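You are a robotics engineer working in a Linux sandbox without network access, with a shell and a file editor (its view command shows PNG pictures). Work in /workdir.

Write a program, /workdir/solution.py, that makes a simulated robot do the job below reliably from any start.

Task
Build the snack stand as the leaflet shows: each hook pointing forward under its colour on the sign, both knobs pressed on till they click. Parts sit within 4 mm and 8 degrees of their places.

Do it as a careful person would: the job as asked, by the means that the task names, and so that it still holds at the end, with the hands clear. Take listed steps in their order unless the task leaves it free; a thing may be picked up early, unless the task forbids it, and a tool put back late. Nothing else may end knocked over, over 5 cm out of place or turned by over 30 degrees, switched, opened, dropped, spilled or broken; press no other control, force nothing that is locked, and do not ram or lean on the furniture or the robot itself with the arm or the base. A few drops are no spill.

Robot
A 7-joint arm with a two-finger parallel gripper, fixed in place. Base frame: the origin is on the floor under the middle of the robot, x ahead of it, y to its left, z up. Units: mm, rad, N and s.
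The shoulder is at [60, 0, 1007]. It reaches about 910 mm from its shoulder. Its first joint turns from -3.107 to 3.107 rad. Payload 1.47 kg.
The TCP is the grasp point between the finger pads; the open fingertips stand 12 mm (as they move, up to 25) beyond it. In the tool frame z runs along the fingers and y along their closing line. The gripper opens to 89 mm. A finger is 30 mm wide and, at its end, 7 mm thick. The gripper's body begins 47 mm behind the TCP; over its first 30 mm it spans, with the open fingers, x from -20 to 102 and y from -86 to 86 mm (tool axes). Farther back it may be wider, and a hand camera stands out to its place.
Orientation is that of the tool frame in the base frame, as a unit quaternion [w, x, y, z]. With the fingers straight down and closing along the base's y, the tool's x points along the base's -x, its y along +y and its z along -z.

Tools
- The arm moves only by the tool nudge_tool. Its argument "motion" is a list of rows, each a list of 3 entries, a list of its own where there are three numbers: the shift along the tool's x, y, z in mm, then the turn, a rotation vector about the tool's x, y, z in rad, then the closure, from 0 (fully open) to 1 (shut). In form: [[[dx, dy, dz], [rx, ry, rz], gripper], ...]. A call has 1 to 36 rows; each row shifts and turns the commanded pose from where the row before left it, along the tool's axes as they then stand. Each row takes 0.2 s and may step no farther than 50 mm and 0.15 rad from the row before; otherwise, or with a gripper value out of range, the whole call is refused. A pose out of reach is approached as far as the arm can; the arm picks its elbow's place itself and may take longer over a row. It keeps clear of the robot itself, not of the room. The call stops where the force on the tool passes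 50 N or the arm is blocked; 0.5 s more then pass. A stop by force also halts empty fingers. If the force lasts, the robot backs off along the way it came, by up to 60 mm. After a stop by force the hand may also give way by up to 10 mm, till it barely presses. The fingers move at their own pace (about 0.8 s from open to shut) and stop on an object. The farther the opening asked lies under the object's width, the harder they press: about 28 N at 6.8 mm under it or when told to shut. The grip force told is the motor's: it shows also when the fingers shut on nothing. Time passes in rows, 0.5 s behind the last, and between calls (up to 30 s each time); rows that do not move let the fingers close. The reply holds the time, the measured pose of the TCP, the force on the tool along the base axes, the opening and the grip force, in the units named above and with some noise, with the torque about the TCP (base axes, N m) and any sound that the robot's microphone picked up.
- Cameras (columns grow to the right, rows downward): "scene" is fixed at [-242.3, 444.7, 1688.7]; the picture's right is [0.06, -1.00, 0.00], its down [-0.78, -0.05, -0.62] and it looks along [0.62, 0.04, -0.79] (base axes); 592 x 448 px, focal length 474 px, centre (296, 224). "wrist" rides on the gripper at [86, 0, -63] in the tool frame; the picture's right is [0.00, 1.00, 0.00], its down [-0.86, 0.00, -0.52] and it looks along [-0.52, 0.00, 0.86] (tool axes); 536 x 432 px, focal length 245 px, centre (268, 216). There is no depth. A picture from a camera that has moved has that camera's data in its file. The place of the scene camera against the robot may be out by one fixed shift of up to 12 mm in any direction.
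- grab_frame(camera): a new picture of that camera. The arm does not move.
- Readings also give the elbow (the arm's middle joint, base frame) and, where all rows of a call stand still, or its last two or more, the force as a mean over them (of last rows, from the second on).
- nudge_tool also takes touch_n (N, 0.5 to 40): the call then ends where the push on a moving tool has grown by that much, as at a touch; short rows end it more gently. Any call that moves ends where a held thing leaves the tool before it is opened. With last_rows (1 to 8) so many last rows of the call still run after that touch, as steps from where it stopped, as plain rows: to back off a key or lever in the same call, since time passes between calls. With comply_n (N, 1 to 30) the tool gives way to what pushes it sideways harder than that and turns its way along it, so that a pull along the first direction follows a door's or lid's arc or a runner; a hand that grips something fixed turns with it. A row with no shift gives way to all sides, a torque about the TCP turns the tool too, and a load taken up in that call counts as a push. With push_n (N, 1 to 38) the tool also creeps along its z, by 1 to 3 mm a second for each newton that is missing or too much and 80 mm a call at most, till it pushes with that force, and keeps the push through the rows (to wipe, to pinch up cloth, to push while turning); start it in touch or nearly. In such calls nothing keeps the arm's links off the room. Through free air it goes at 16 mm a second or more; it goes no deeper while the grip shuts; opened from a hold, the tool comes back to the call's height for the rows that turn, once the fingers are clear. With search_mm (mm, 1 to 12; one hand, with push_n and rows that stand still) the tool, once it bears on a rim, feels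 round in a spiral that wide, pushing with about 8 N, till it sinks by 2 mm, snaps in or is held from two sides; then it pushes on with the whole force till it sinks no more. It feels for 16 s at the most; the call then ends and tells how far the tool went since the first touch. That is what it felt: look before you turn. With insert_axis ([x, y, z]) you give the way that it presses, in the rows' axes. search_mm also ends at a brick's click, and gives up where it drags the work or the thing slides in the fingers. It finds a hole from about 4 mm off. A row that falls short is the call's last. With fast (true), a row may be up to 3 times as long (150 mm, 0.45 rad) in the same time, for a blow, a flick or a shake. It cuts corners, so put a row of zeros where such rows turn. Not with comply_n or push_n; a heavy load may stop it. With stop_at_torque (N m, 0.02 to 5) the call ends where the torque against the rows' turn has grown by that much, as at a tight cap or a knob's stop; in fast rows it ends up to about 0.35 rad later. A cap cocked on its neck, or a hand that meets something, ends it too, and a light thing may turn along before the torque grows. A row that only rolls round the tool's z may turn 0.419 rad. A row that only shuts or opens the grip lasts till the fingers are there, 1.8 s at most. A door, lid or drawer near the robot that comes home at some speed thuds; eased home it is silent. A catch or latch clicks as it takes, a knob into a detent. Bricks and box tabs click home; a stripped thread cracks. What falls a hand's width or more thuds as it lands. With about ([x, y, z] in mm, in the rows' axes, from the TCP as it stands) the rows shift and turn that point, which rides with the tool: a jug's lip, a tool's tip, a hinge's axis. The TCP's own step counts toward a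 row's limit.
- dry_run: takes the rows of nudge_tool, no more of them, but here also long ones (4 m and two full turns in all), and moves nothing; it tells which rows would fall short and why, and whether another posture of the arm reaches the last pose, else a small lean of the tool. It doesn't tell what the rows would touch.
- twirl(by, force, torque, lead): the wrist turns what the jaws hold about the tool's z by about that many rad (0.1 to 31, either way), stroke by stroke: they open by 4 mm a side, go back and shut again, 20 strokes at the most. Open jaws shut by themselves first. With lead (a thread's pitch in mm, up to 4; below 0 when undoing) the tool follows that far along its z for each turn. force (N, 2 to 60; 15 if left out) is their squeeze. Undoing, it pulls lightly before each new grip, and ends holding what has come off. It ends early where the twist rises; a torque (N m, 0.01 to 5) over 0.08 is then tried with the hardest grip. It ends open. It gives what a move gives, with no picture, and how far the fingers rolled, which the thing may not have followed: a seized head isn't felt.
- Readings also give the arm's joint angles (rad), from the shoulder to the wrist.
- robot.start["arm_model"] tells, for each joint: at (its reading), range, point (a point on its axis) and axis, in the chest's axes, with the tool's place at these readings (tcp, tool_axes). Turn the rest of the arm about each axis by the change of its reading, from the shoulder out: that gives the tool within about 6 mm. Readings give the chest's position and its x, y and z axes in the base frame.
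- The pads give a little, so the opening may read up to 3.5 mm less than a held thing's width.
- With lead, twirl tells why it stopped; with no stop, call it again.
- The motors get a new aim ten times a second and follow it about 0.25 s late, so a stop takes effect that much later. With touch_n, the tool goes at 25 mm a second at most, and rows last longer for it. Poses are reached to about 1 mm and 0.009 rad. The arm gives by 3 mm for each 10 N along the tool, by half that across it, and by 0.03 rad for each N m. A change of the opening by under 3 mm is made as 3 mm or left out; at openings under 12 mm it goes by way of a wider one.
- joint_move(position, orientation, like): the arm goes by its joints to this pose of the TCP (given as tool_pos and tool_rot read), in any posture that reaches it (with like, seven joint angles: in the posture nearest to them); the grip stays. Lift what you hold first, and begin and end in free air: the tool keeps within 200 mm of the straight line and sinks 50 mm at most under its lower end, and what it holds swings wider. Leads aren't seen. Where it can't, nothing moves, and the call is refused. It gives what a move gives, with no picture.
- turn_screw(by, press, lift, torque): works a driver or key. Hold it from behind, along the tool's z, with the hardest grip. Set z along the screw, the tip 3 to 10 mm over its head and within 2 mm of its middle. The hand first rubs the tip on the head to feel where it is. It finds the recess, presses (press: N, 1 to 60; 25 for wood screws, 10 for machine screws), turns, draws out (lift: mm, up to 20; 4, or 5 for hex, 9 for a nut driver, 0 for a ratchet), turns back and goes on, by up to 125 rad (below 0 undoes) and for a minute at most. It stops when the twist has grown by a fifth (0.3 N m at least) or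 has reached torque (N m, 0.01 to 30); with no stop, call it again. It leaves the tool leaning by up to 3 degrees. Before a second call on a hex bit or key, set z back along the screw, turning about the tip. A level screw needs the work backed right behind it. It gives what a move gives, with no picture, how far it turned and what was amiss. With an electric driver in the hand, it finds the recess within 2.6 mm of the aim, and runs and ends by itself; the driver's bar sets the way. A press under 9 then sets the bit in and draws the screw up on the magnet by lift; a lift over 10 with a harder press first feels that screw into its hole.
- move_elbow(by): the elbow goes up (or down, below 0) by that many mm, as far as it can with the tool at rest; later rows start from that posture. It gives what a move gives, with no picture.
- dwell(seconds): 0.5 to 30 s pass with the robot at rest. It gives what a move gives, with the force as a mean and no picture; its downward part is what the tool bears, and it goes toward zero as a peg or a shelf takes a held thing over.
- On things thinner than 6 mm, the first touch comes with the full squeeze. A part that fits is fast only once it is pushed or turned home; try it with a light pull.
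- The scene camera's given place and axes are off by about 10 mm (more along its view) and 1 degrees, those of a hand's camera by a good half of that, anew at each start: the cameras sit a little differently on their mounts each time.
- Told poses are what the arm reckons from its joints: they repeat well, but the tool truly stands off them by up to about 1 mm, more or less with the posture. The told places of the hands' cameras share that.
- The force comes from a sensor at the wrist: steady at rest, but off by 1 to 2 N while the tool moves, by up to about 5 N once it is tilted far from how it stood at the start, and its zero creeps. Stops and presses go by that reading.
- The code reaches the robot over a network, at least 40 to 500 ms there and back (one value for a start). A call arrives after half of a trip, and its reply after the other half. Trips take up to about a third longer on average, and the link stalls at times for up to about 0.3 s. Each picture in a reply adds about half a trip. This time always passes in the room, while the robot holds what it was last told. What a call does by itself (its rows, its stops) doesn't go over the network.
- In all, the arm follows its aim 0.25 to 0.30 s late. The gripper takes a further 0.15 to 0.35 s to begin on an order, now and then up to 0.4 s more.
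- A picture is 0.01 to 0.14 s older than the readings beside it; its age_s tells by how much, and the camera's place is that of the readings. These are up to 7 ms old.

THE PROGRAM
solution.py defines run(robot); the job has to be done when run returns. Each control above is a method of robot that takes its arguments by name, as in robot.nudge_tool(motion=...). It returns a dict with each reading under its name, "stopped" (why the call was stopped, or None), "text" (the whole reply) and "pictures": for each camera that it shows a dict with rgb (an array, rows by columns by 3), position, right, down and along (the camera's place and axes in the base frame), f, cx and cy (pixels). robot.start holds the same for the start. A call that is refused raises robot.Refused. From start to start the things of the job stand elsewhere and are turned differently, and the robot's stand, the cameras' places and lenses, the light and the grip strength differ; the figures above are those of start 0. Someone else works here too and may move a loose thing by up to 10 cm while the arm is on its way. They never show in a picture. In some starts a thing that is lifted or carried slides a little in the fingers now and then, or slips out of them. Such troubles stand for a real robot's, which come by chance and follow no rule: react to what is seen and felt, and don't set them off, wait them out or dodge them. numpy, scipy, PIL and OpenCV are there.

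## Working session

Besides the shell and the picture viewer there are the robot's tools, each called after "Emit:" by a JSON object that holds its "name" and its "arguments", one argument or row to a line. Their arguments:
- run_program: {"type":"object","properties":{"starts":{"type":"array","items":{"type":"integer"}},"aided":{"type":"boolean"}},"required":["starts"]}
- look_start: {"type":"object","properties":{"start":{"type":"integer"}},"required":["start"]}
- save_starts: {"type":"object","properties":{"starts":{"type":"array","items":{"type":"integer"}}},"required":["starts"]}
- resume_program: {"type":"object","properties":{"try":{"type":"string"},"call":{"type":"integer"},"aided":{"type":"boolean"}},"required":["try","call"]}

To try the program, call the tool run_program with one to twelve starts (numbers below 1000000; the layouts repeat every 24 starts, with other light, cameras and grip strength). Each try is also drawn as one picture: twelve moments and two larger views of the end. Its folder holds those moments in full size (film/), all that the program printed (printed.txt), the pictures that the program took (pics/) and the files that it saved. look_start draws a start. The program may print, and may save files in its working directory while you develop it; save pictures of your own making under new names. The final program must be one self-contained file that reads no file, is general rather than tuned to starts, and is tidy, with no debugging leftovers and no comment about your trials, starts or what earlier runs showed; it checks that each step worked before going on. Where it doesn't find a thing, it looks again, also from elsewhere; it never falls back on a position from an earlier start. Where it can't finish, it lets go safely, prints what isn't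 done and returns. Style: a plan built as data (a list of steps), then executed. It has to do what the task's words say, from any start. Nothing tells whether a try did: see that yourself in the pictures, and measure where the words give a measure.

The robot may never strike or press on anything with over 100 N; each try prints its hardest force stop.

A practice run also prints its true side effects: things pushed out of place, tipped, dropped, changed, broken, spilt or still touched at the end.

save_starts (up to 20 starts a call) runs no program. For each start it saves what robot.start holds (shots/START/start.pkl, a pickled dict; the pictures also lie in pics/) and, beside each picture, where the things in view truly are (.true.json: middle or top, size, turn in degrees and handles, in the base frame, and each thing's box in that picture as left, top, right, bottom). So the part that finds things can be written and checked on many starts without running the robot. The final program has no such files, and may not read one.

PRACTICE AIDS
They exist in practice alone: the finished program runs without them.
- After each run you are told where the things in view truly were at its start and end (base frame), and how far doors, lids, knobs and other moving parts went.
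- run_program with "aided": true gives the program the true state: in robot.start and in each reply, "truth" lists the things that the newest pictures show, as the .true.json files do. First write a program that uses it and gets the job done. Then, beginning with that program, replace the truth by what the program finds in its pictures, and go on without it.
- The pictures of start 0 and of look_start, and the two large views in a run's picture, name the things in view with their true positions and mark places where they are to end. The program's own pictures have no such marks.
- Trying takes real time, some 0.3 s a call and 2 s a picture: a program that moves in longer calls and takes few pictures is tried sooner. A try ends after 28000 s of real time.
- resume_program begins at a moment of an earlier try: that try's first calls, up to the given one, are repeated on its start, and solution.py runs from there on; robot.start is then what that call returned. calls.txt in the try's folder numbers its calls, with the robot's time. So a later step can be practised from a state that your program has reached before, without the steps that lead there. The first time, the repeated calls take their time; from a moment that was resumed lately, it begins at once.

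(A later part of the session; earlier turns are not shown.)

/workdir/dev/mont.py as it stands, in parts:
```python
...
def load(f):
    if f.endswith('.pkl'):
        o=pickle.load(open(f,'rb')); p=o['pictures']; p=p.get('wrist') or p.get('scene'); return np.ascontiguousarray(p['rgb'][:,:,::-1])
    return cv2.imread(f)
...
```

View /workdir/start0/pics/000_scene.png

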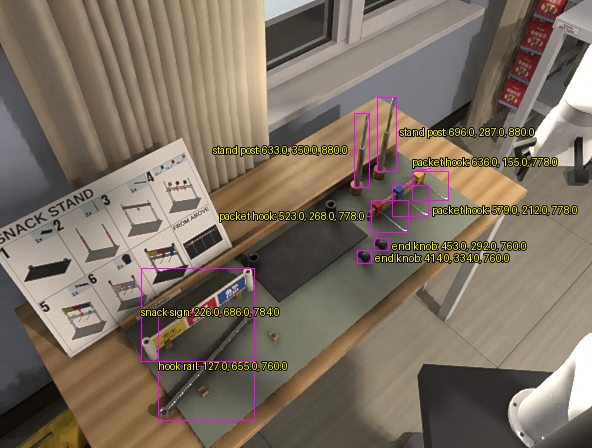

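```bash
cd /workdir && ls runs/007_start1 runs/007_start1/film runs/006_start2; cat runs/007_start1/printed.txt | head -120; cat shots/0/pics/000_scene.true.json
```

```text
runs/006_start2:
c0.pkl
c1.pkl
c2.pkl
calls.txt
film
film.png
h0.pkl
k0.pkl
k1.pkl
p0.pkl
pics
printed.txt
r0.pkl
s0.pkl
s1.pkl
s2.pkl
sc.pkl
solution.py

runs/007_start1:
calls.txt
film
film.png
p003.pkl
p005.pkl
p007.pkl
p009.pkl
p014.pkl
p020.pkl
p028.pkl
p032.pkl
p037.pkl
p043.pkl
p051.pkl
p055.pkl
p057.pkl
p059.pkl
p064.pkl
p069.pkl
p072.pkl
p073.pkl
p076.pkl
p079.pkl
p082.pkl
p087.pkl
p092.pkl
p097.pkl
p103.pkl
p108.pkl
p114.pkl
p120.pkl
p125.pkl
p135.pkl
p140.pkl
p145.pkl
p148.pkl
p149.pkl
p155.pkl
p157.pkl
p160.pkl
p165.pkl
p170.pkl
p175.pkl
p177.pkl
p181.pkl
p184.pkl
p191.pkl
p196.pkl
pics
printed.txt
solution.py

runs/007_start1/film:
00_0s.png
01_26s.png
02_44s.png
03_66s.png
04_90s.png
05_107s.png
06_136s.png
07_165s.png
08_207s.png
09_259s.png
10_304s.png
11_371s.png
  #1 nudge1  t=0.9 p=[380.5, 93.6, 1108.8] F=[0.2, -0.1, -0.2] M=[0.01, 0.02, 0.0] o=88.9/0.1 q=[1.2, -0.6, -0.6, 2.1, -0.3, 1.6, -2.5]
  #2 joint0  t=4.6 p=[385.6, 356.8, 1109.1] F=[0.0, 0.2, 0.1] M=[-0.03, 0.01, -0.01] o=88.9/0.2 q=[0.4, -0.4, 0.4, 2.2, 0.2, 0.8, -0.1]
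  #3 picture wrist
  #4 nudge16  t=9.1 p=[434.9, 491.0, 918.4] F=[0.2, 0.0, 0.2] M=[-0.01, 0.03, 0.0] o=88.9/0.0 q=[0.5, 0.6, 0.5, 1.5, -0.2, 1.2, -1.3]
  #5 picture wrist
  #6 nudge17  t=14.1 p=[428.3, 399.4, 889.3] F=[-0.1, 0.6, -0.1] M=[-0.06, 0.0, -0.04] o=88.9/0.0 q=[1.8, 0.4, -1.2, 2.4, -0.9, -0.5, 1.1]
  #7 picture wrist
  #8 nudge17  t=19.1 p=[519.5, 406.9, 918.6] F=[0.1, -0.2, 0.2] M=[0.02, 0.02, 0.0] o=88.9/0.0 q=[0.8, 0.5, -0.0, 1.5, -0.1, 1.1, 1.6]
  #9 picture wrist
mount [-0.33  7.46  2.77] [7.73 3.07 4.44] board (array([ 0.6,  0.6, -0.6]), array([0., 0., 7.]))
POST
  #10 nudge18  t=24.2 p=[414.1, 385.7, 1078.8] F=[0.1, 0.0, 0.0] M=[-0.01, 0.03, 0.0] o=88.9/0.0 q=[0.8, -0.2, 0.1, 2.1, -0.0, 0.7, 0.1]
  #11 joint0  t=25.7 p=[386.4, 356.7, 1107.7] F=[0.2, 0.1, 0.2] M=[-0.03, 0.05, 0.01] o=88.9/0.0 q=[0.4, -0.4, 0.4, 2.2, 0.2, 0.8, -0.1]
  #12 nudge1  t=27.5 p=[386.8, 356.7, 1107.9] F=[0.0, 0.0, 0.2] M=[-0.02, 0.03, 0.0] o=44.8/0.0 q=[0.4, -0.4, 0.4, 2.2, 0.2, 0.8, -0.1]
  #13 nudge11  t=30.6 p=[662.4, 309.0, 1048.5] F=[0.0, 0.1, 0.2] M=[-0.03, 0.03, 0.0] o=44.8/0.1 q=[0.2, 0.4, 0.2, 1.5, 0.1, 0.8, -0.4]
  #14 picture wrist
  post (array([229.8, 112.2,  -0.6]), array([12.,  7.,  7.])) (np.float64(0.2727217986877713), 38)
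  #15 nudge1  t=32.1 p=[668.8, 312.7, 1041.3] F=[-0.1, 0.3, 0.2] M=[-0.06, 0.01, -0.02] o=44.8/0.1 q=[0.2, 0.4, 0.2, 1.5, 0.1, 0.8, -0.4]
  #16 nudge2  t=33.3 p=[668.4, 312.9, 976.8] F=[0.0, 0.2, 0.3] M=[-0.05, 0.03, -0.01] o=44.8/0.1 q=[0.2, 0.4, 0.2, 1.6, 0.1, 0.6, -0.4]
  #17 nudge1  t=34.9 p=[668.1, 313.1, 976.4] F=[-0.1, 0.1, 0.3] M=[-0.03, 0.04, 0.0] o=8.0/28.0 q=[0.2, 0.4, 0.2, 1.7, 0.1, 0.6, -0.4]
  #18 nudge6 {'touch_n': 15} t=38.0 p=[668.0, 313.3, 1031.7] F=[-0.2, 0.2, -1.0] M=[-0.04, 0.0, -0.03] o=8.0/27.5 q=[0.2, 0.4, 0.2, 1.6, 0.1, 0.7, -0.4]
  #19 nudge11  t=41.2 p=[408.8, 557.8, 1025.1] F=[-0.2, 0.3, -1.0] M=[-0.04, 0.0, -0.01] o=8.0/27.7 q=[0.8, 0.3, 0.3, 1.7, -0.3, 0.7, 0.5]
  #20 picture wrist
   truth [([-123.9, 98.8, 181.0], -45.0, 1), ([320.1, 110.1, 131.0], -45.0, 0)]
  in hand [ 0.99 -2.97 -0.6 ] [-15.48  -4.83  -2.7 ] (np.float64(0.47689906763534196), 66)
  #21 nudge1  t=42.7 p=[408.4, 557.1, 1019.6] F=[0.1, 0.2, -0.6] M=[-0.05, 0.06, 0.0] o=8.0/27.8 q=[0.8, 0.3, 0.3, 1.7, -0.3, 0.7, 0.5]
  #22 nudge1  t=43.7 p=[408.9, 558.1, 1019.9] F=[-0.1, 0.2, -0.7] M=[-0.03, 0.01, -0.01] o=8.0/28.0 q=[0.8, 0.3, 0.3, 1.7, -0.3, 0.7, 0.5]
  #23 nudge1  t=44.8 p=[409.1, 558.1, 1018.9] F=[0.0, 0.3, -0.9] M=[-0.04, 0.02, -0.01] o=8.0/27.5 q=[0.8, 0.3, 0.3, 1.7, -0.3, 0.7, 0.5]
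  #24 nudge1  t=45.8 p=[409.0, 557.0, 1019.5] F=[0.1, 0.2, -0.9] M=[-0.04, 0.04, -0.01] o=8.0/27.9 q=[0.8, 0.3, 0.3, 1.7, -0.3, 0.7, 0.5]
  #25 nudge1  t=46.9 p=[408.1, 558.4, 1019.3] F=[-0.1, 0.3, -0.9] M=[-0.04, 0.01, -0.01] o=8.0/28.1 q=[0.8, 0.3, 0.3, 1.7, -0.3, 0.7, 0.5]
  #26 nudge1  t=47.9 p=[408.9, 557.1, 1019.8] F=[0.1, 0.4, -1.0] M=[-0.05, 0.03, -0.02] o=8.0/27.8 q=[0.8, 0.3, 0.3, 1.7, -0.3, 0.7, 0.5]
  #27 nudge1  t=49.0 p=[408.5, 557.8, 1019.6] F=[-0.2, 0.1, -1.1] M=[-0.02, -0.01, -0.02] o=8.0/27.6 q=[0.8, 0.3, 0.3, 1.7, -0.3, 0.7, 0.5]
  #28 picture wrist
  #29 nudge18 {'touch_n': 6} t=54.0 p=[409.0, 558.6, 982.4] F=[0.3, 0.6, 0.3] M=[0.05, -0.04, -0.01] o=8.0/27.3 q=[0.8, 0.3, 0.3, 1.8, -0.4, 0.6, 0.5] stopped in row 18: the force on the tool changed by as much as was asked; the commanded pose now lies on the row's line, as far along as the tool got
   lowered 37.2 of 45
  end (array([-125.6,  101.1,    4.8]), array([ 3.,  0., 10.]))
  #30 nudge1  t=55.7 p=[408.8, 557.9, 982.4] F=[-0.1, 0.1, 0.1] M=[-0.03, 0.0, -0.01] o=39.9/0.0 q=[0.8, 0.3, 0.3, 1.8, -0.4, 0.6, 0.5]
  #31 nudge3  t=57.1 p=[409.0, 557.6, 1052.3] F=[0.2, -0.1, -0.3] M=[0.01, 0.03, 0.01] o=39.9/0.1 q=[0.8, 0.3, 0.3, 1.7, -0.3, 0.8, 0.4]
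  #32 picture wrist
   truth [([-125.4, 100.2, 137.0], -45.0, 0), ([320.1, 110.1, 131.0], -45.0, 0)]
POST
  #33 nudge7  t=59.8 p=[414.9, 384.4, 1078.2] F=[0.2, 0.0, 0.3] M=[-0.03, 0.06, 0.01] o=39.9/0.2 q=[0.6, -0.2, 0.2, 2.1, 0.1, 0.7, -0.0]
  #34 joint0  t=61.1 p=[386.0, 356.4, 1108.7] F=[-0.3, 0.5, 0.3] M=[-0.08, -0.01, -0.03] o=39.9/0.1 q=[0.4, -0.4, 0.4, 2.2, 0.2, 0.8, -0.1]
  #35 nudge1  t=62.6 p=[386.8, 356.2, 1108.8] F=[0.1, 0.0, 0.0] M=[0.0, 0.01, 0.01] o=44.8/0.1 q=[0.4, -0.4, 0.4, 2.2, 0.2, 0.8, -0.1]
  #36 nudge13  t=66.0 p=[726.9, 245.3, 1048.7] F=[0.0, 0.0, 0.3] M=[-0.02, 0.03, 0.01] o=44.8/0.1 q=[0.2, 0.5, 0.2, 1.3, 0.2, 0.9, -0.6]
  #37 picture wrist
  post (array([319.8, 112.7,  -0.6]), array([15.,  6.,  7.])) (np.float64(0.3426385205912345), 38)
  #38 nudge1  t=67.5 p=[732.3, 249.3, 1042.1] F=[0.0, -0.1, 0.1] M=[0.0, 0.02, 0.01] o=44.8/0.0 q=[0.2, 0.5, 0.2, 1.3, 0.2, 0.9, -0.6]
  #39 nudge2  t=68.8 p=[732.2, 249.5, 976.3] F=[0.1, 0.2, 0.3] M=[-0.05, 0.03, 0.0] o=44.8/0.0 q=[0.2, 0.6, 0.2, 1.4, 0.2, 0.7, -0.6]
  #40 nudge1  t=70.4 p=[732.0, 249.8, 976.2] F=[-0.2, 0.2, 0.4] M=[0.0, 0.06, 0.0] o=8.0/28.0 q=[0.2, 0.6, 0.2, 1.4, 0.2, 0.7, -0.6]
  #41 nudge6 {'touch_n': 15} t=73.5 p=[732.4, 249.6, 1031.8] F=[0.1, 0.2, -0.9] M=[-0.04, 0.03, 0.0] o=8.0/27.5 q=[0.2, 0.5, 0.2, 1.3, 0.2, 0.9, -0.6]
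  #42 nudge6  t=76.3 p=[588.1, 382.5, 1025.5] F=[0.0, 0.0, -1.0] M=[0.0, 0.01, 0.0] o=8.0/27.8 q=[0.4, 0.3, 0.2, 1.7, 0.0, 0.7, -0.2]
  #43 picture wrist
   truth [([-125.4, 100.2, 137.0], -45.0, 0), ([125.7, 100.9, 181.0], -45.0, 1)]
  in hand [ 1.65 -1.74  0.75] [-14.02  -6.98  -3.85] (np.float64(0.3916226422152928), 67)
  #44 nudge1  t=78.7 p=[586.5, 382.1, 1017.5] F=[0.2, -0.1, -0.8] M=[0.0, 0.04, 0.03] o=8.0/28.2 q=[0.4, 0.3, 0.2, 1.8, 0.0, 0.6, -0.2]
  #45 nudge1  t=79.7 p=[586.7, 381.8, 1018.0] F=[0.3, 0.1, -0.9] M=[-0.02, 0.05, 0.01] o=8.0/28.4 q=[0.4, 0.3, 0.2, 1.8, 0.1, 0.6, -0.2]
  #46 nudge1  t=80.7 p=[586.7, 382.0, 1017.7] F=[0.0, 0.2, -0.8] M=[-0.03, 0.02, 0.0] o=8.0/27.7 q=[0.4, 0.3, 0.2, 1.8, 0.1, 0.6, -0.2]
  #47 nudge1  t=81.8 p=[586.9, 382.0, 1018.5] F=[0.2, 0.1, -1.0] M=[-0.02, 0.04, 0.0] o=8.0/27.5 q=[0.4, 0.3, 0.2, 1.8, 0.1, 0.6, -0.2]
  #48 nudge1  t=82.8 p=[586.8, 382.1, 1018.0] F=[0.1, 0.2, -1.0] M=[-0.02, 0.03, 0.0] o=8.0/27.6 q=[0.4, 0.3, 0.2, 1.8, 0.0, 0.6, -0.2]
  #49 nudge1  t=83.9 p=[587.1, 382.2, 1017.8] F=[0.2, 0.0, -0.9] M=[-0.01, 0.04, 0.0] o=8.0/28.3 q=[0.4, 0.3, 0.2, 1.8, 0.1, 0.6, -0.2]
  #50 nudge1  t=84.9 p=[587.0, 382.4, 1017.7] F=[0.0, 0.2, -1.0] M=[-0.04, 0.01, -0.01] o=8.0/27.6 q=[0.4, 0.3, 0.2, 1.8, 0.0, 0.6, -0.2]
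  #51 picture wrist
  #52 nudge18 {'touch_n': 6} t=89.8 p=[587.0, 382.4, 982.2] F=[0.2, 0.1, 0.3] M=[0.04, -0.01, 0.02] o=8.0/27.7 q=[0.4, 0.3, 0.2, 1.8, 0.0, 0.5, -0.2] stopped in row 18: the force on the tool changed by as much as was asked; the commanded pose now lies on the row's line, as far along as the tool got
   lowered 35.5 of 45
  end (array([126. , 102. ,   6.1]), array([-0., -5., 11.]))
  #53 nudge1  t=91.4 p=[586.7, 382.0, 982.3] F=[0.1, 0.2, 0.1] M=[-0.03, 0.03, 0.01] o=39.9/0.1 q=[0.4, 0.3, 0.2, 1.8, 0.0, 0.5, -0.2]
  #54 nudge2  t=92.7 p=[586.8, 381.5, 1052.0] F=[0.2, 0.1, -0.3] M=[0.0, 0.03, 0.01] o=39.9/0.1 q=[0.4, 0.2, 0.2, 1.7, 0.0, 0.7, -0.2]
  #55 picture wrist
   truth [([-125.4, 100.2, 137.0], -45.0, 0), ([125.0, 100.2, 137.0], -45.0, 0)]
  #56 nudge8  t=95.6 p=[399.5, 469.8, 1039.2] F=[0.0, 0.1, 0.0] M=[-0.01, 0.01, 0.0] o=39.9/0.0 q=[0.6, -0.1, 0.4, 2.2, -0.3, 0.3, 0.4]
  #57 picture wrist
  #58 nudge6  t=98.0 p=[499.8, 370.8, 1039.0] F=[-0.1, 0.6, 0.3] M=[-0.09, 0.02, -0.05] o=39.9/0.1 q=[0.6, -0.1, 0.2, 2.2, 0.2, 0.3, -0.3]
  #59 picture wrist
  post (array([-125.2,   99.7,    5.4]), array([5., 3., 7.])) (array([-124.5,   98.3,  268.4]), array([5., 3., 7.])) (np.float64(0.3971075539850441), 130)
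  post (array([124.8, 101.8,   5.1]), array([3., 1., 7.])) (array([125.1, 101. , 268.1]), array([3., 1., 7.])) (np.float64(0.46959407988854274), 133)
RAIL
  #60 nudge3  t=100.0 p=[414.6, 384.7, 1078.7] F=[-0.1, 0.1, 0.0] M=[-0.01, 0.0, 0.0] o=39.9/0.0 q=[0.6, -0.2, 0.3, 2.1, 0.1, 0.7, 0.0]
  #61 joint0  t=101.3 p=[385.7, 357.3, 1108.7] F=[-0.1, 0.2, 0.3] M=[-0.04, 0.02, -0.01] o=39.9/0.1 q=[0.4, -0.4, 0.4, 2.2, 0.2, 0.8, -0.1]
  #62 nudge1  t=103.1 p=[386.2, 357.2, 1108.9] F=[0.1, 0.1, 0.0] M=[-0.01, 0.02, 0.0] o=87.5/0.2 q=[0.4, -0.4, 0.4, 2.2, 0.2, 0.8, -0.1]
  #63 nudge14  t=106.8 p=[130.0, 591.8, 895.9] F=[0.1, 0.0, 0.1] M=[0.0, 0.04, 0.02] o=87.8/0.0 q=[0.7, 0.5, 0.9, 1.9, -0.9, 0.8, 1.3]
  #64 picture wrist
  rail (array([-345.8,  -82.9,    0. ]), array([   -0.,    -0., -3105.])) (np.float64(0.6546963069454896), 190)
   truth [([-346.7, -83.0, 11.0], 137.0, 0)]
  #65 nudge1  t=109.1 p=[130.0, 591.6, 896.0] F=[-0.1, 0.0, 0.2] M=[-0.02, 0.0, 0.0] o=35.3/0.0 q=[0.7, 0.5, 0.9, 1.9, -0.9, 0.8, 1.3]
  #66 nudge16  t=113.1 p=[124.2, 585.8, 867.3] F=[0.1, -0.2, 0.2] M=[0.04, 0.02, 0.0] o=35.3/0.0 q=[0.6, 0.9, 1.2, 1.6, -0.8, 1.2, -0.4]
  #67 nudge6  t=115.2 p=[124.3, 585.5, 776.7] F=[-0.1, -0.1, 0.3] M=[0.01, -0.01, 0.01] o=35.3/0.2 q=[0.7, 1.0, 1.0, 1.7, -1.0, 1.1, -0.4]
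  #68 nudge1  t=116.8 p=[124.6, 585.3, 776.6] F=[-0.1, -0.3, 0.2] M=[0.01, 0.0, -0.03] o=8.0/28.1 q=[0.7, 1.0, 1.0, 1.7, -1.0, 1.1, -0.4]
  #69 picture wrist
  #70 nudge7 {'touch_n': 15} t=120.9 p=[124.4, 585.4, 847.4] F=[0.0, -0.1, -1.5] M=[0.02, 0.0, 0.0] o=8.0/27.4 q=[0.6, 0.9, 1.1, 1.6, -0.9, 1.2, -0.4]
  #71 nudge15  t=123.5 p=[312.2, 526.9, 1027.6] F=[0.4, -0.3, 0.2] M=[0.03, 0.05, 0.01] o=0.0/20.3 q=[0.3, 0.7, 1.3, 1.3, -0.7, 1.6, -0.9] stopped in row 9: the held thing left the tool; the commanded pose is now the measured one
  #72 picture wrist
  #73 picture scene
   truth [([-201.0, 4.7, 15.0], 135.0, 2)]
  #74 nudge6  t=126.5 p=[497.9, 469.9, 1049.6] F=[-0.1, 0.3, 0.0] M=[-0.03, -0.01, 0.01] o=0.0/20.7 q=[0.4, 0.9, 1.1, 0.8, -0.8, 1.8, -1.3]
  #75 nudge1  t=127.5 p=[498.0, 469.6, 1049.8] F=[-0.1, 0.0, 0.0] M=[0.0, 0.0, 0.01] o=0.0/20.0 q=[0.4, 0.9, 1.1, 0.8, -0.8, 1.8, -1.3]
  #76 picture wrist
  #77 nudge36 {'touch_n': 6} t=136.0 p=[499.4, 469.4, 959.8] F=[0.3, -0.1, 0.2] M=[0.02, 0.04, 0.01] o=0.0/20.1 q=[0.2, 0.9, 1.1, 1.1, -0.8, 1.5, -1.2]
  #78 nudge9 {'touch_n': 6} t=138.6 p=[499.4, 469.9, 937.5] F=[0.1, -0.1, 0.3] M=[0.01, 0.01, 0.01] o=0.0/20.3 q=[0.2, 0.9, 1.1, 1.2, -0.8, 1.5, -1.2]
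   lowered 112.3 of 112
  end (array([  0.9, 100.5, 160.9]), array([    3.,     1., -3128.]))
  #79 picture wrist
  #80 nudge1  t=140.8 p=[499.3, 469.9, 937.5] F=[0.1, 0.0, 0.4] M=[0.0, 0.02, 0.01] o=30.1/0.0 q=[0.2, 0.9, 1.1, 1.2, -0.8, 1.5, -1.2]
  #81 nudge4  t=142.4 p=[456.8, 427.0, 1018.0] F=[0.3, -0.5, 0.1] M=[0.07, 0.05, 0.01] o=30.1/0.0 q=[-0.0, 0.7, 1.3, 1.4, -0.7, 1.5, -1.2]
  #82 picture wrist
   truth [([-201.0, 4.7, 15.0], 135.0, 2)]
HOOK
  #83 nudge14  t=146.5 p=[415.1, 386.3, 1078.1] F=[-0.1, 0.3, 0.0] M=[-0.04, 0.01, -0.01] o=30.1/0.0 q=[-1.2, 0.4, 2.2, 2.1, -0.6, 0.8, 0.4]
  #84 joint0  t=149.6 p=[386.3, 356.7, 1108.5] F=[0.0, 0.3, 0.2] M=[-0.05, 0.03, -0.01] o=30.1/0.0 q=[0.4, -0.4, 0.4, 2.2, 0.2, 0.8, -0.1]
  #85 nudge1  t=151.0 p=[386.4, 356.9, 1108.4] F=[0.1, 0.0, 0.3] M=[-0.02, 0.05, 0.01] o=39.9/0.0 q=[0.4, -0.4, 0.4, 2.2, 0.2, 0.8, -0.1]
  #86 nudge15  t=155.0 p=[591.6, 266.5, 848.0] F=[0.0, -0.1, -0.1] M=[0.01, 0.01, 0.01] o=39.9/0.1 q=[0.2, 0.6, 0.3, 1.7, -0.2, 1.0, 1.4]
  #87 picture wrist
  hook (array([209.8,  20.5,  44. ]), array([27.,  0., 23.])) (np.float64(0.6215543421296263), 205)
  #88 nudge4  t=157.1 p=[590.1, 265.5, 801.8] F=[0.1, 0.1, 0.3] M=[-0.01, 0.03, 0.01] o=39.9/0.0 q=[0.3, 0.6, 0.2, 1.7, -0.2, 0.9, 1.4]
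  #89 nudge1  t=158.8 p=[590.0, 265.5, 802.0] F=[0.3, 0.0, 0.4] M=[0.01, 0.05, 0.01] o=18.9/27.8 q=[0.3, 0.6, 0.2, 1.7, -0.2, 0.9, 1.4]
  #90 nudge5 {'touch_n': 15} t=161.0 p=[590.4, 265.3, 837.1] F=[0.2, -0.1, -0.1] M=[0.01, 0.03, 0.0] o=18.9/28.2 q=[0.3, 0.6, 0.3, 1.7, -0.2, 0.9, 1.4]
  #91 nudge15  t=165.0 p=[498.3, 471.4, 990.1] F=[0.1, -0.1, -0.2] M=[0.02, 0.01, 0.01] o=18.9/27.8 q=[0.6, 0.7, 0.4, 1.1, -0.2, 1.4, 1.7]
  #92 picture wrist
   truth [([369.6, -25.7, 29.0], -45.0, 3), ([-0.2, 54.2, 218.0], -45.0, 1), ([289.7, -26.4, 29.0], -45.0, 3)]
  in hand [-1.17  1.43  0.53] [ -8.83 -49.15  16.45] (np.float64(0.48286807142740706), 226)
{"time_s": 0.0, "things": [{"name": "stand post", "centre": [633.0, 350.0, 880.0], "size": [16.0, 16.0, 263.0], "yaw": -45.0, "tilt": 0, "foot_top_z": [749.0, 1012.0], "box": [354, 113, 369, 187]}, {"name": "stand post", "centre": [696.0, 287.0, 880.0], "size": [16.0, 16.0, 263.0], "yaw": -45.0, "tilt": 0, "foot_top_z": [749.0, 1012.0], "box": [377, 97, 396, 171]}, {"name": "packet hook", "centre": [636.0, 155.0, 778.0], "size": [22.0, 111.0, 31.0], "yaw": -45.0, "tilt": 2, "foot_top_z": [760.0, 795.0], "box": [412, 171, 448, 200]}, {"name": "packet hook", "centre": [523.0, 268.0, 778.0], "size": [22.0, 111.0, 31.0], "yaw": -45.0, "tilt": 2, "foot_top_z": [760.0, 795.0], "box": [371, 200, 408, 232]}, {"name": "packet hook", "centre": [579.0, 212.0, 778.0], "size": [22.0, 111.0, 31.0], "yaw": -45.0, "tilt": 2, "foot_top_z": [760.0, 795.0], "box": [392, 185, 428, 216]}, {"name": "hook rail", "centre": [127.0, 655.0, 760.0], "size": [268.0, 17.0, 22.0], "yaw": 147.0, "tilt": 0, "foot_top_z": [749.0, 771.0], "box": [158, 312, 254, 420]}, {"name": "snack sign", "centre": [226.0, 686.0, 784.0], "size": [268.0, 17.0, 70.0], "yaw": -45.0, "tilt":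 0, "foot_top_z": [749.0, 819.0], "box": [141, 268, 254, 361]}, {"name": "end knob", "centre": [414.0, 334.0, 760.0], "size": [23.0, 23.0, 28.0], "yaw": 53.0, "tilt": 90, "foot_top_z": [749.0, 772.0], "box": [357, 250, 371, 263]}, {"name": "end knob", "centre": [453.0, 292.0, 760.0], "size": [23.0, 23.0, 28.0], "yaw": 58.0, "tilt": 90, "foot_top_z": [749.0, 772.0], "box": [374, 238, 388, 250]}]}
```

```bash
cd /workdir && grep -n -i -A6 "dry" runs/00[345]*/printed.txt | cut -c1-330 | head -30; echo; sed -n '/^KNOB/,$p' runs/007_start1/printed.txt | cut -c1-260 | head -40; python3 -c "
import pickle
s=pickle.load(open('shots/0/start.pkl','rb'))
print(s.keys()); print(s['arm_model']); print(s['text'])"
```

```text
KNOB
  #161 nudge14  t=293.6 p=[414.2, 386.2, 1078.8] F=[0.2, 0.3, 0.1] M=[-0.05, 0.03, 0.0] o=30.1/0.0 q=[-1.2, 0.4, 2.2, 2.1, -0.6, 0.8, 0.4]
  #162 joint0  t=296.9 p=[386.8, 356.2, 1109.0] F=[0.5, 0.1, 0.1] M=[-0.02, 0.08, 0.03] o=30.1/0.1 q=[0.4, -0.4, 0.4, 2.2, 0.2, 0.8, -0.1]
  #163 nudge1  t=298.9 p=[386.8, 357.0, 1108.0] F=[0.3, 0.3, 0.4] M=[-0.06, 0.07, 0.02] o=87.5/0.1 q=[0.4, -0.4, 0.4, 2.2, 0.2, 0.8, -0.1]
  #164 nudge22  t=304.3 p=[308.9, 316.1, 839.6] F=[0.4, 0.0, 0.4] M=[0.02, 0.06, -0.02] o=87.5/0.0 q=[-0.3, 0.2, 1.3, 2.4, -0.6, 0.9, 2.2]
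  #165 picture wrist
   [np.float64(0.1579519669139211), np.float64(0.3124828089147037)]
  #166 nudge1  t=307.1 p=[308.9, 315.9, 839.6] F=[0.3, -0.1, 0.2] M=[0.01, 0.04, -0.01] o=45.1/0.1 q=[-0.3, 0.2, 1.3, 2.4, -0.6, 0.9, 2.2]
  #167 nudge15  t=311.0 p=[327.0, 306.5, 825.9] F=[0.1, 0.3, 0.3] M=[-0.05, 0.0, 0.01] o=45.1/0.1 q=[-0.7, 0.7, 1.5, 2.4, -0.9, 0.9, 0.6]
  #168 nudge4  t=312.6 p=[327.5, 306.4, 774.9] F=[0.0, 0.1, 0.4] M=[-0.02, 0.01, 0.01] o=45.1/0.0 q=[-0.5, 0.7, 1.3, 2.4, -1.0, 0.8, 0.6]
  #169 nudge1  t=314.8 p=[327.6, 306.4, 775.2] F=[0.5, 0.0, 0.4] M=[-0.03, 0.05, 0.01] o=22.4/28.8 q=[-0.5, 0.7, 1.3, 2.4, -1.0, 0.8, 0.6]
  #170 picture wrist
  #171 nudge4  t=316.9 p=[327.2, 306.2, 835.8] F=[0.3, 0.1, -0.1] M=[-0.01, 0.03, 0.0] o=22.4/28.0 q=[-0.7, 0.6, 1.6, 2.4, -0.8, 0.9, 0.6]
  #172 nudge8  t=319.5 p=[358.6, 328.1, 1078.6] F=[0.3, 0.2, 0.2] M=[-0.04, 0.07, 0.02] o=22.4/27.9 q=[-1.2, 0.8, 2.3, 2.3, -0.9, 1.1, 0.7]
  #173 joint0  t=323.6 p=[373.2, 516.4, 1122.9] F=[-0.1, 1.1, 0.5] M=[-0.07, 0.05, -0.09] o=22.4/28.0 q=[-0.1, 1.1, 1.7, 2.3, 0.3, -1.2, -1.3]
  #174 nudge2  t=324.9 p=[401.6, 545.3, 1067.4] F=[-0.1, 1.0, 0.5] M=[-0.08, 0.05, -0.07] o=22.4/27.6 q=[0.0, 1.2, 1.5, 2.2, 0.2, -1.2, -1.3]
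  #175 picture wrist
   truth [([-124.7, 99.5, 312.0], -133.0, 0), ([76.9, -124.7, 11.0], 122.0, 90)]
  in hand [-1.12 -0.35  0.23] [8.43 0.03 0.02] (np.float64(0.5932624356082548), 89)
  #176 nudge1  t=326.4 p=[401.4, 544.8, 1043.4] F=[0.0, 1.1, 0.5] M=[-0.08, 0.06, -0.07] o=22.4/28.4 q=[0.0, 1.3, 1.5, 2.2, 0.1, -1.2, -1.3]
  #177 picture wrist
  #178 nudge15 {'touch_n': 5} t=330.3 p=[401.8, 544.5, 1029.4] F=[0.0, 1.0, 2.0] M=[-0.09, 0.05, -0.07] o=22.4/28.0 q=[0.0, 1.3, 1.4, 2.2, 0.0, -1.2, -1.3] stopped in row 13: the force on the tool changed by as much as was asked; the commanded pose now lies on
   lowered 14.0 of 22
  end (array([-123.6,   97.6,  261.4]), array([  13.,    5., 1798.]))
  #179 nudge3  t=331.8 p=[401.7, 544.5, 1029.5] F=[0.1, 1.1, 1.1] M=[-0.1, 0.06, -0.06] o=22.4/27.9 q=[0.0, 1.3, 1.4, 2.2, 0.1, -1.2, -1.3]
  #180 nudge12 {'touch_n': 25} t=335.0 p=[400.6, 545.9, 1028.6] F=[0.0, 1.0, 16.1] M=[0.12, -0.08, -0.07] o=22.4/28.2 q=[0.0, 1.3, 1.4, 2.2, 0.0, -1.2, -1.3]
   lowered 0.9 of 12
  end (array([-125.6,   98. ,  260.8]), array([  27.,   -4., 1798.]))
  #181 picture wrist
  #182 nudge1  t=337.9 p=[400.5, 545.8, 1029.2] F=[0.0, 1.1, 0.6] M=[-0.08, 0.05, -0.06] o=50.4/0.1 q=[0.0, 1.3, 1.4, 2.2, 0.0, -1.2, -1.3]
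  #183 nudge2  t=339.2 p=[402.4, 544.5, 1056.8] F=[0.1, 1.1, 0.7] M=[-0.09, 0.05, -0.06] o=50.4/0.0 q=[0.0, 1.2, 1.5, 2.2, 0.1, -1.2, -1.3]
  #184 picture wrist
   truth [([-124.7, 99.5, 274.0], -133.0, 0), ([76.9, -124.7, 11.0], 122.0, 90)]
  #185 nudge3  t=341.1 p=[359.3, 502.2, 1097.3] F=[0.0, 1.1, 0.7] M=[-0.1, 0.06, -0.07] o=50.4/0.0 q=[-0.1, 1.1, 1.7, 2.4, 0.3, -1.3, -1.3]
  #186 joint0  t=345.2 p=[386.9, 356.8, 1108.2] F=[-0.1, 0.7, 0.3] M=[-0.1, 0.01, -0.02] o=50.4/0.0 q=[0.4, -0.4, 0.4, 2.2, 0.2, 0.8, -0.1]
KNOB
  #187 nudge2  t=347.2 p=[414.9, 384.6, 1078.2] F=[0.3, 0.4, 0.4] M=[-0.08, 0.05, 0.01] o=50.4/0.2 q=[0.3, -0.2, 0.5, 2.1, 0.1, 0.7, -0.1]
  #188 joint0  t=349.3 p=[386.6, 357.1, 1107.9] F=[0.0, 0.2, 0.3] M=[-0.05, 0.02, 0.02] o=50.4/0.0 q=[0.4, -0.4, 0.4, 2.2, 0.2, 0.8, -0.1]
  #189 nudge1  t=350.9 p=[386.7, 357.2, 1107.9] F=[0.1, 0.4, 0.4] M=[-0.08, 0.03, 0.01] o=88.5/0.0 q=[0.4, -0.4, 0.4, 2.2, 0.2, 0.8, -0.1]
  #190 nudge22  t=356.4 p=[380.0, 271.2, 838.6] F=[-0.1, 0.1, 0.3] M=[0.01, -0.02, 0.01] o=88.5/0.1 q=[-0.1, 0.1, 0.9, 2.4, -0.6, 0.8, 2.0]
dict_keys(['stopped', 'text', 'time_s', 'tool_pos', 'tool_rot', 'ft_force', 'moment', 'opening', 'finger_force', 'joint angles', 'elbow', 'chest position', 'chest axes', 'pictures', 'arm_model'])
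{'at': [1.12102, -0.47368, -0.94719, 2.15391, -0.39497, 1.29957, -2.79933], 'range': [[-3.05433, 3.05433], [-2.02458, 2.05949], [-3.05433, 3.05433], [-0.05236, 3.15905], [-3.05433, 3.05433], [-1.65806, 3.10669], [-3.05433, 3.05433]], 'point': [[60.0, 0.0, 0.0], [60.0, 0.0, 0.0], [1.9, -120.4, 260.7], [52.1, -114.3, 274.7], [391.1, -25.6, 252.0], [391.1, -25.6, 252.0], [462.8, -0.2, 155.0]], 'axis': [[0.0, 0.0, 1.0], [-0.9006, 0.4347, 0.0], [-0.1983, -0.4108, 0.8899], [-0.2119, 0.9044, 0.3703], [0.908, 0.3223, -0.2676], [-0.3346, 0.9424, -0.0004], [0.0005, -0.0003, -1.0]], 'slides': [False, False, False, False, False, False, False], 'tcp': [462.9, -0.2, 5.2], 'tool_axes': [[-1.0, 0.001, -0.0005], [0.001, 1.0, -0.0003], [0.0005, -0.0003, -1.0]]}
time_s: 0.0
tool_pos: [463.1, 0.0, 1012.3]
tool_rot: [0.0, 0.0, 1.0, 0.0]
ft_force: [0.0, 0.0, 0.0]
moment: [0.0, 0.0, 0.0]
opening: 88.7
finger_force: 0.1
joint angles: [1.121, -0.473, -0.948, 2.154, -0.394, 1.3, -2.8]
elbow: [52.1, -114.1, 1281.8]
chest position: [0.1, -0.1, 1007.1]
chest axes: [[1.0, 0.0002, 0.0], [-0.0002, 1.0, 0.0], [0.0, 0.0, 1.0]]
```

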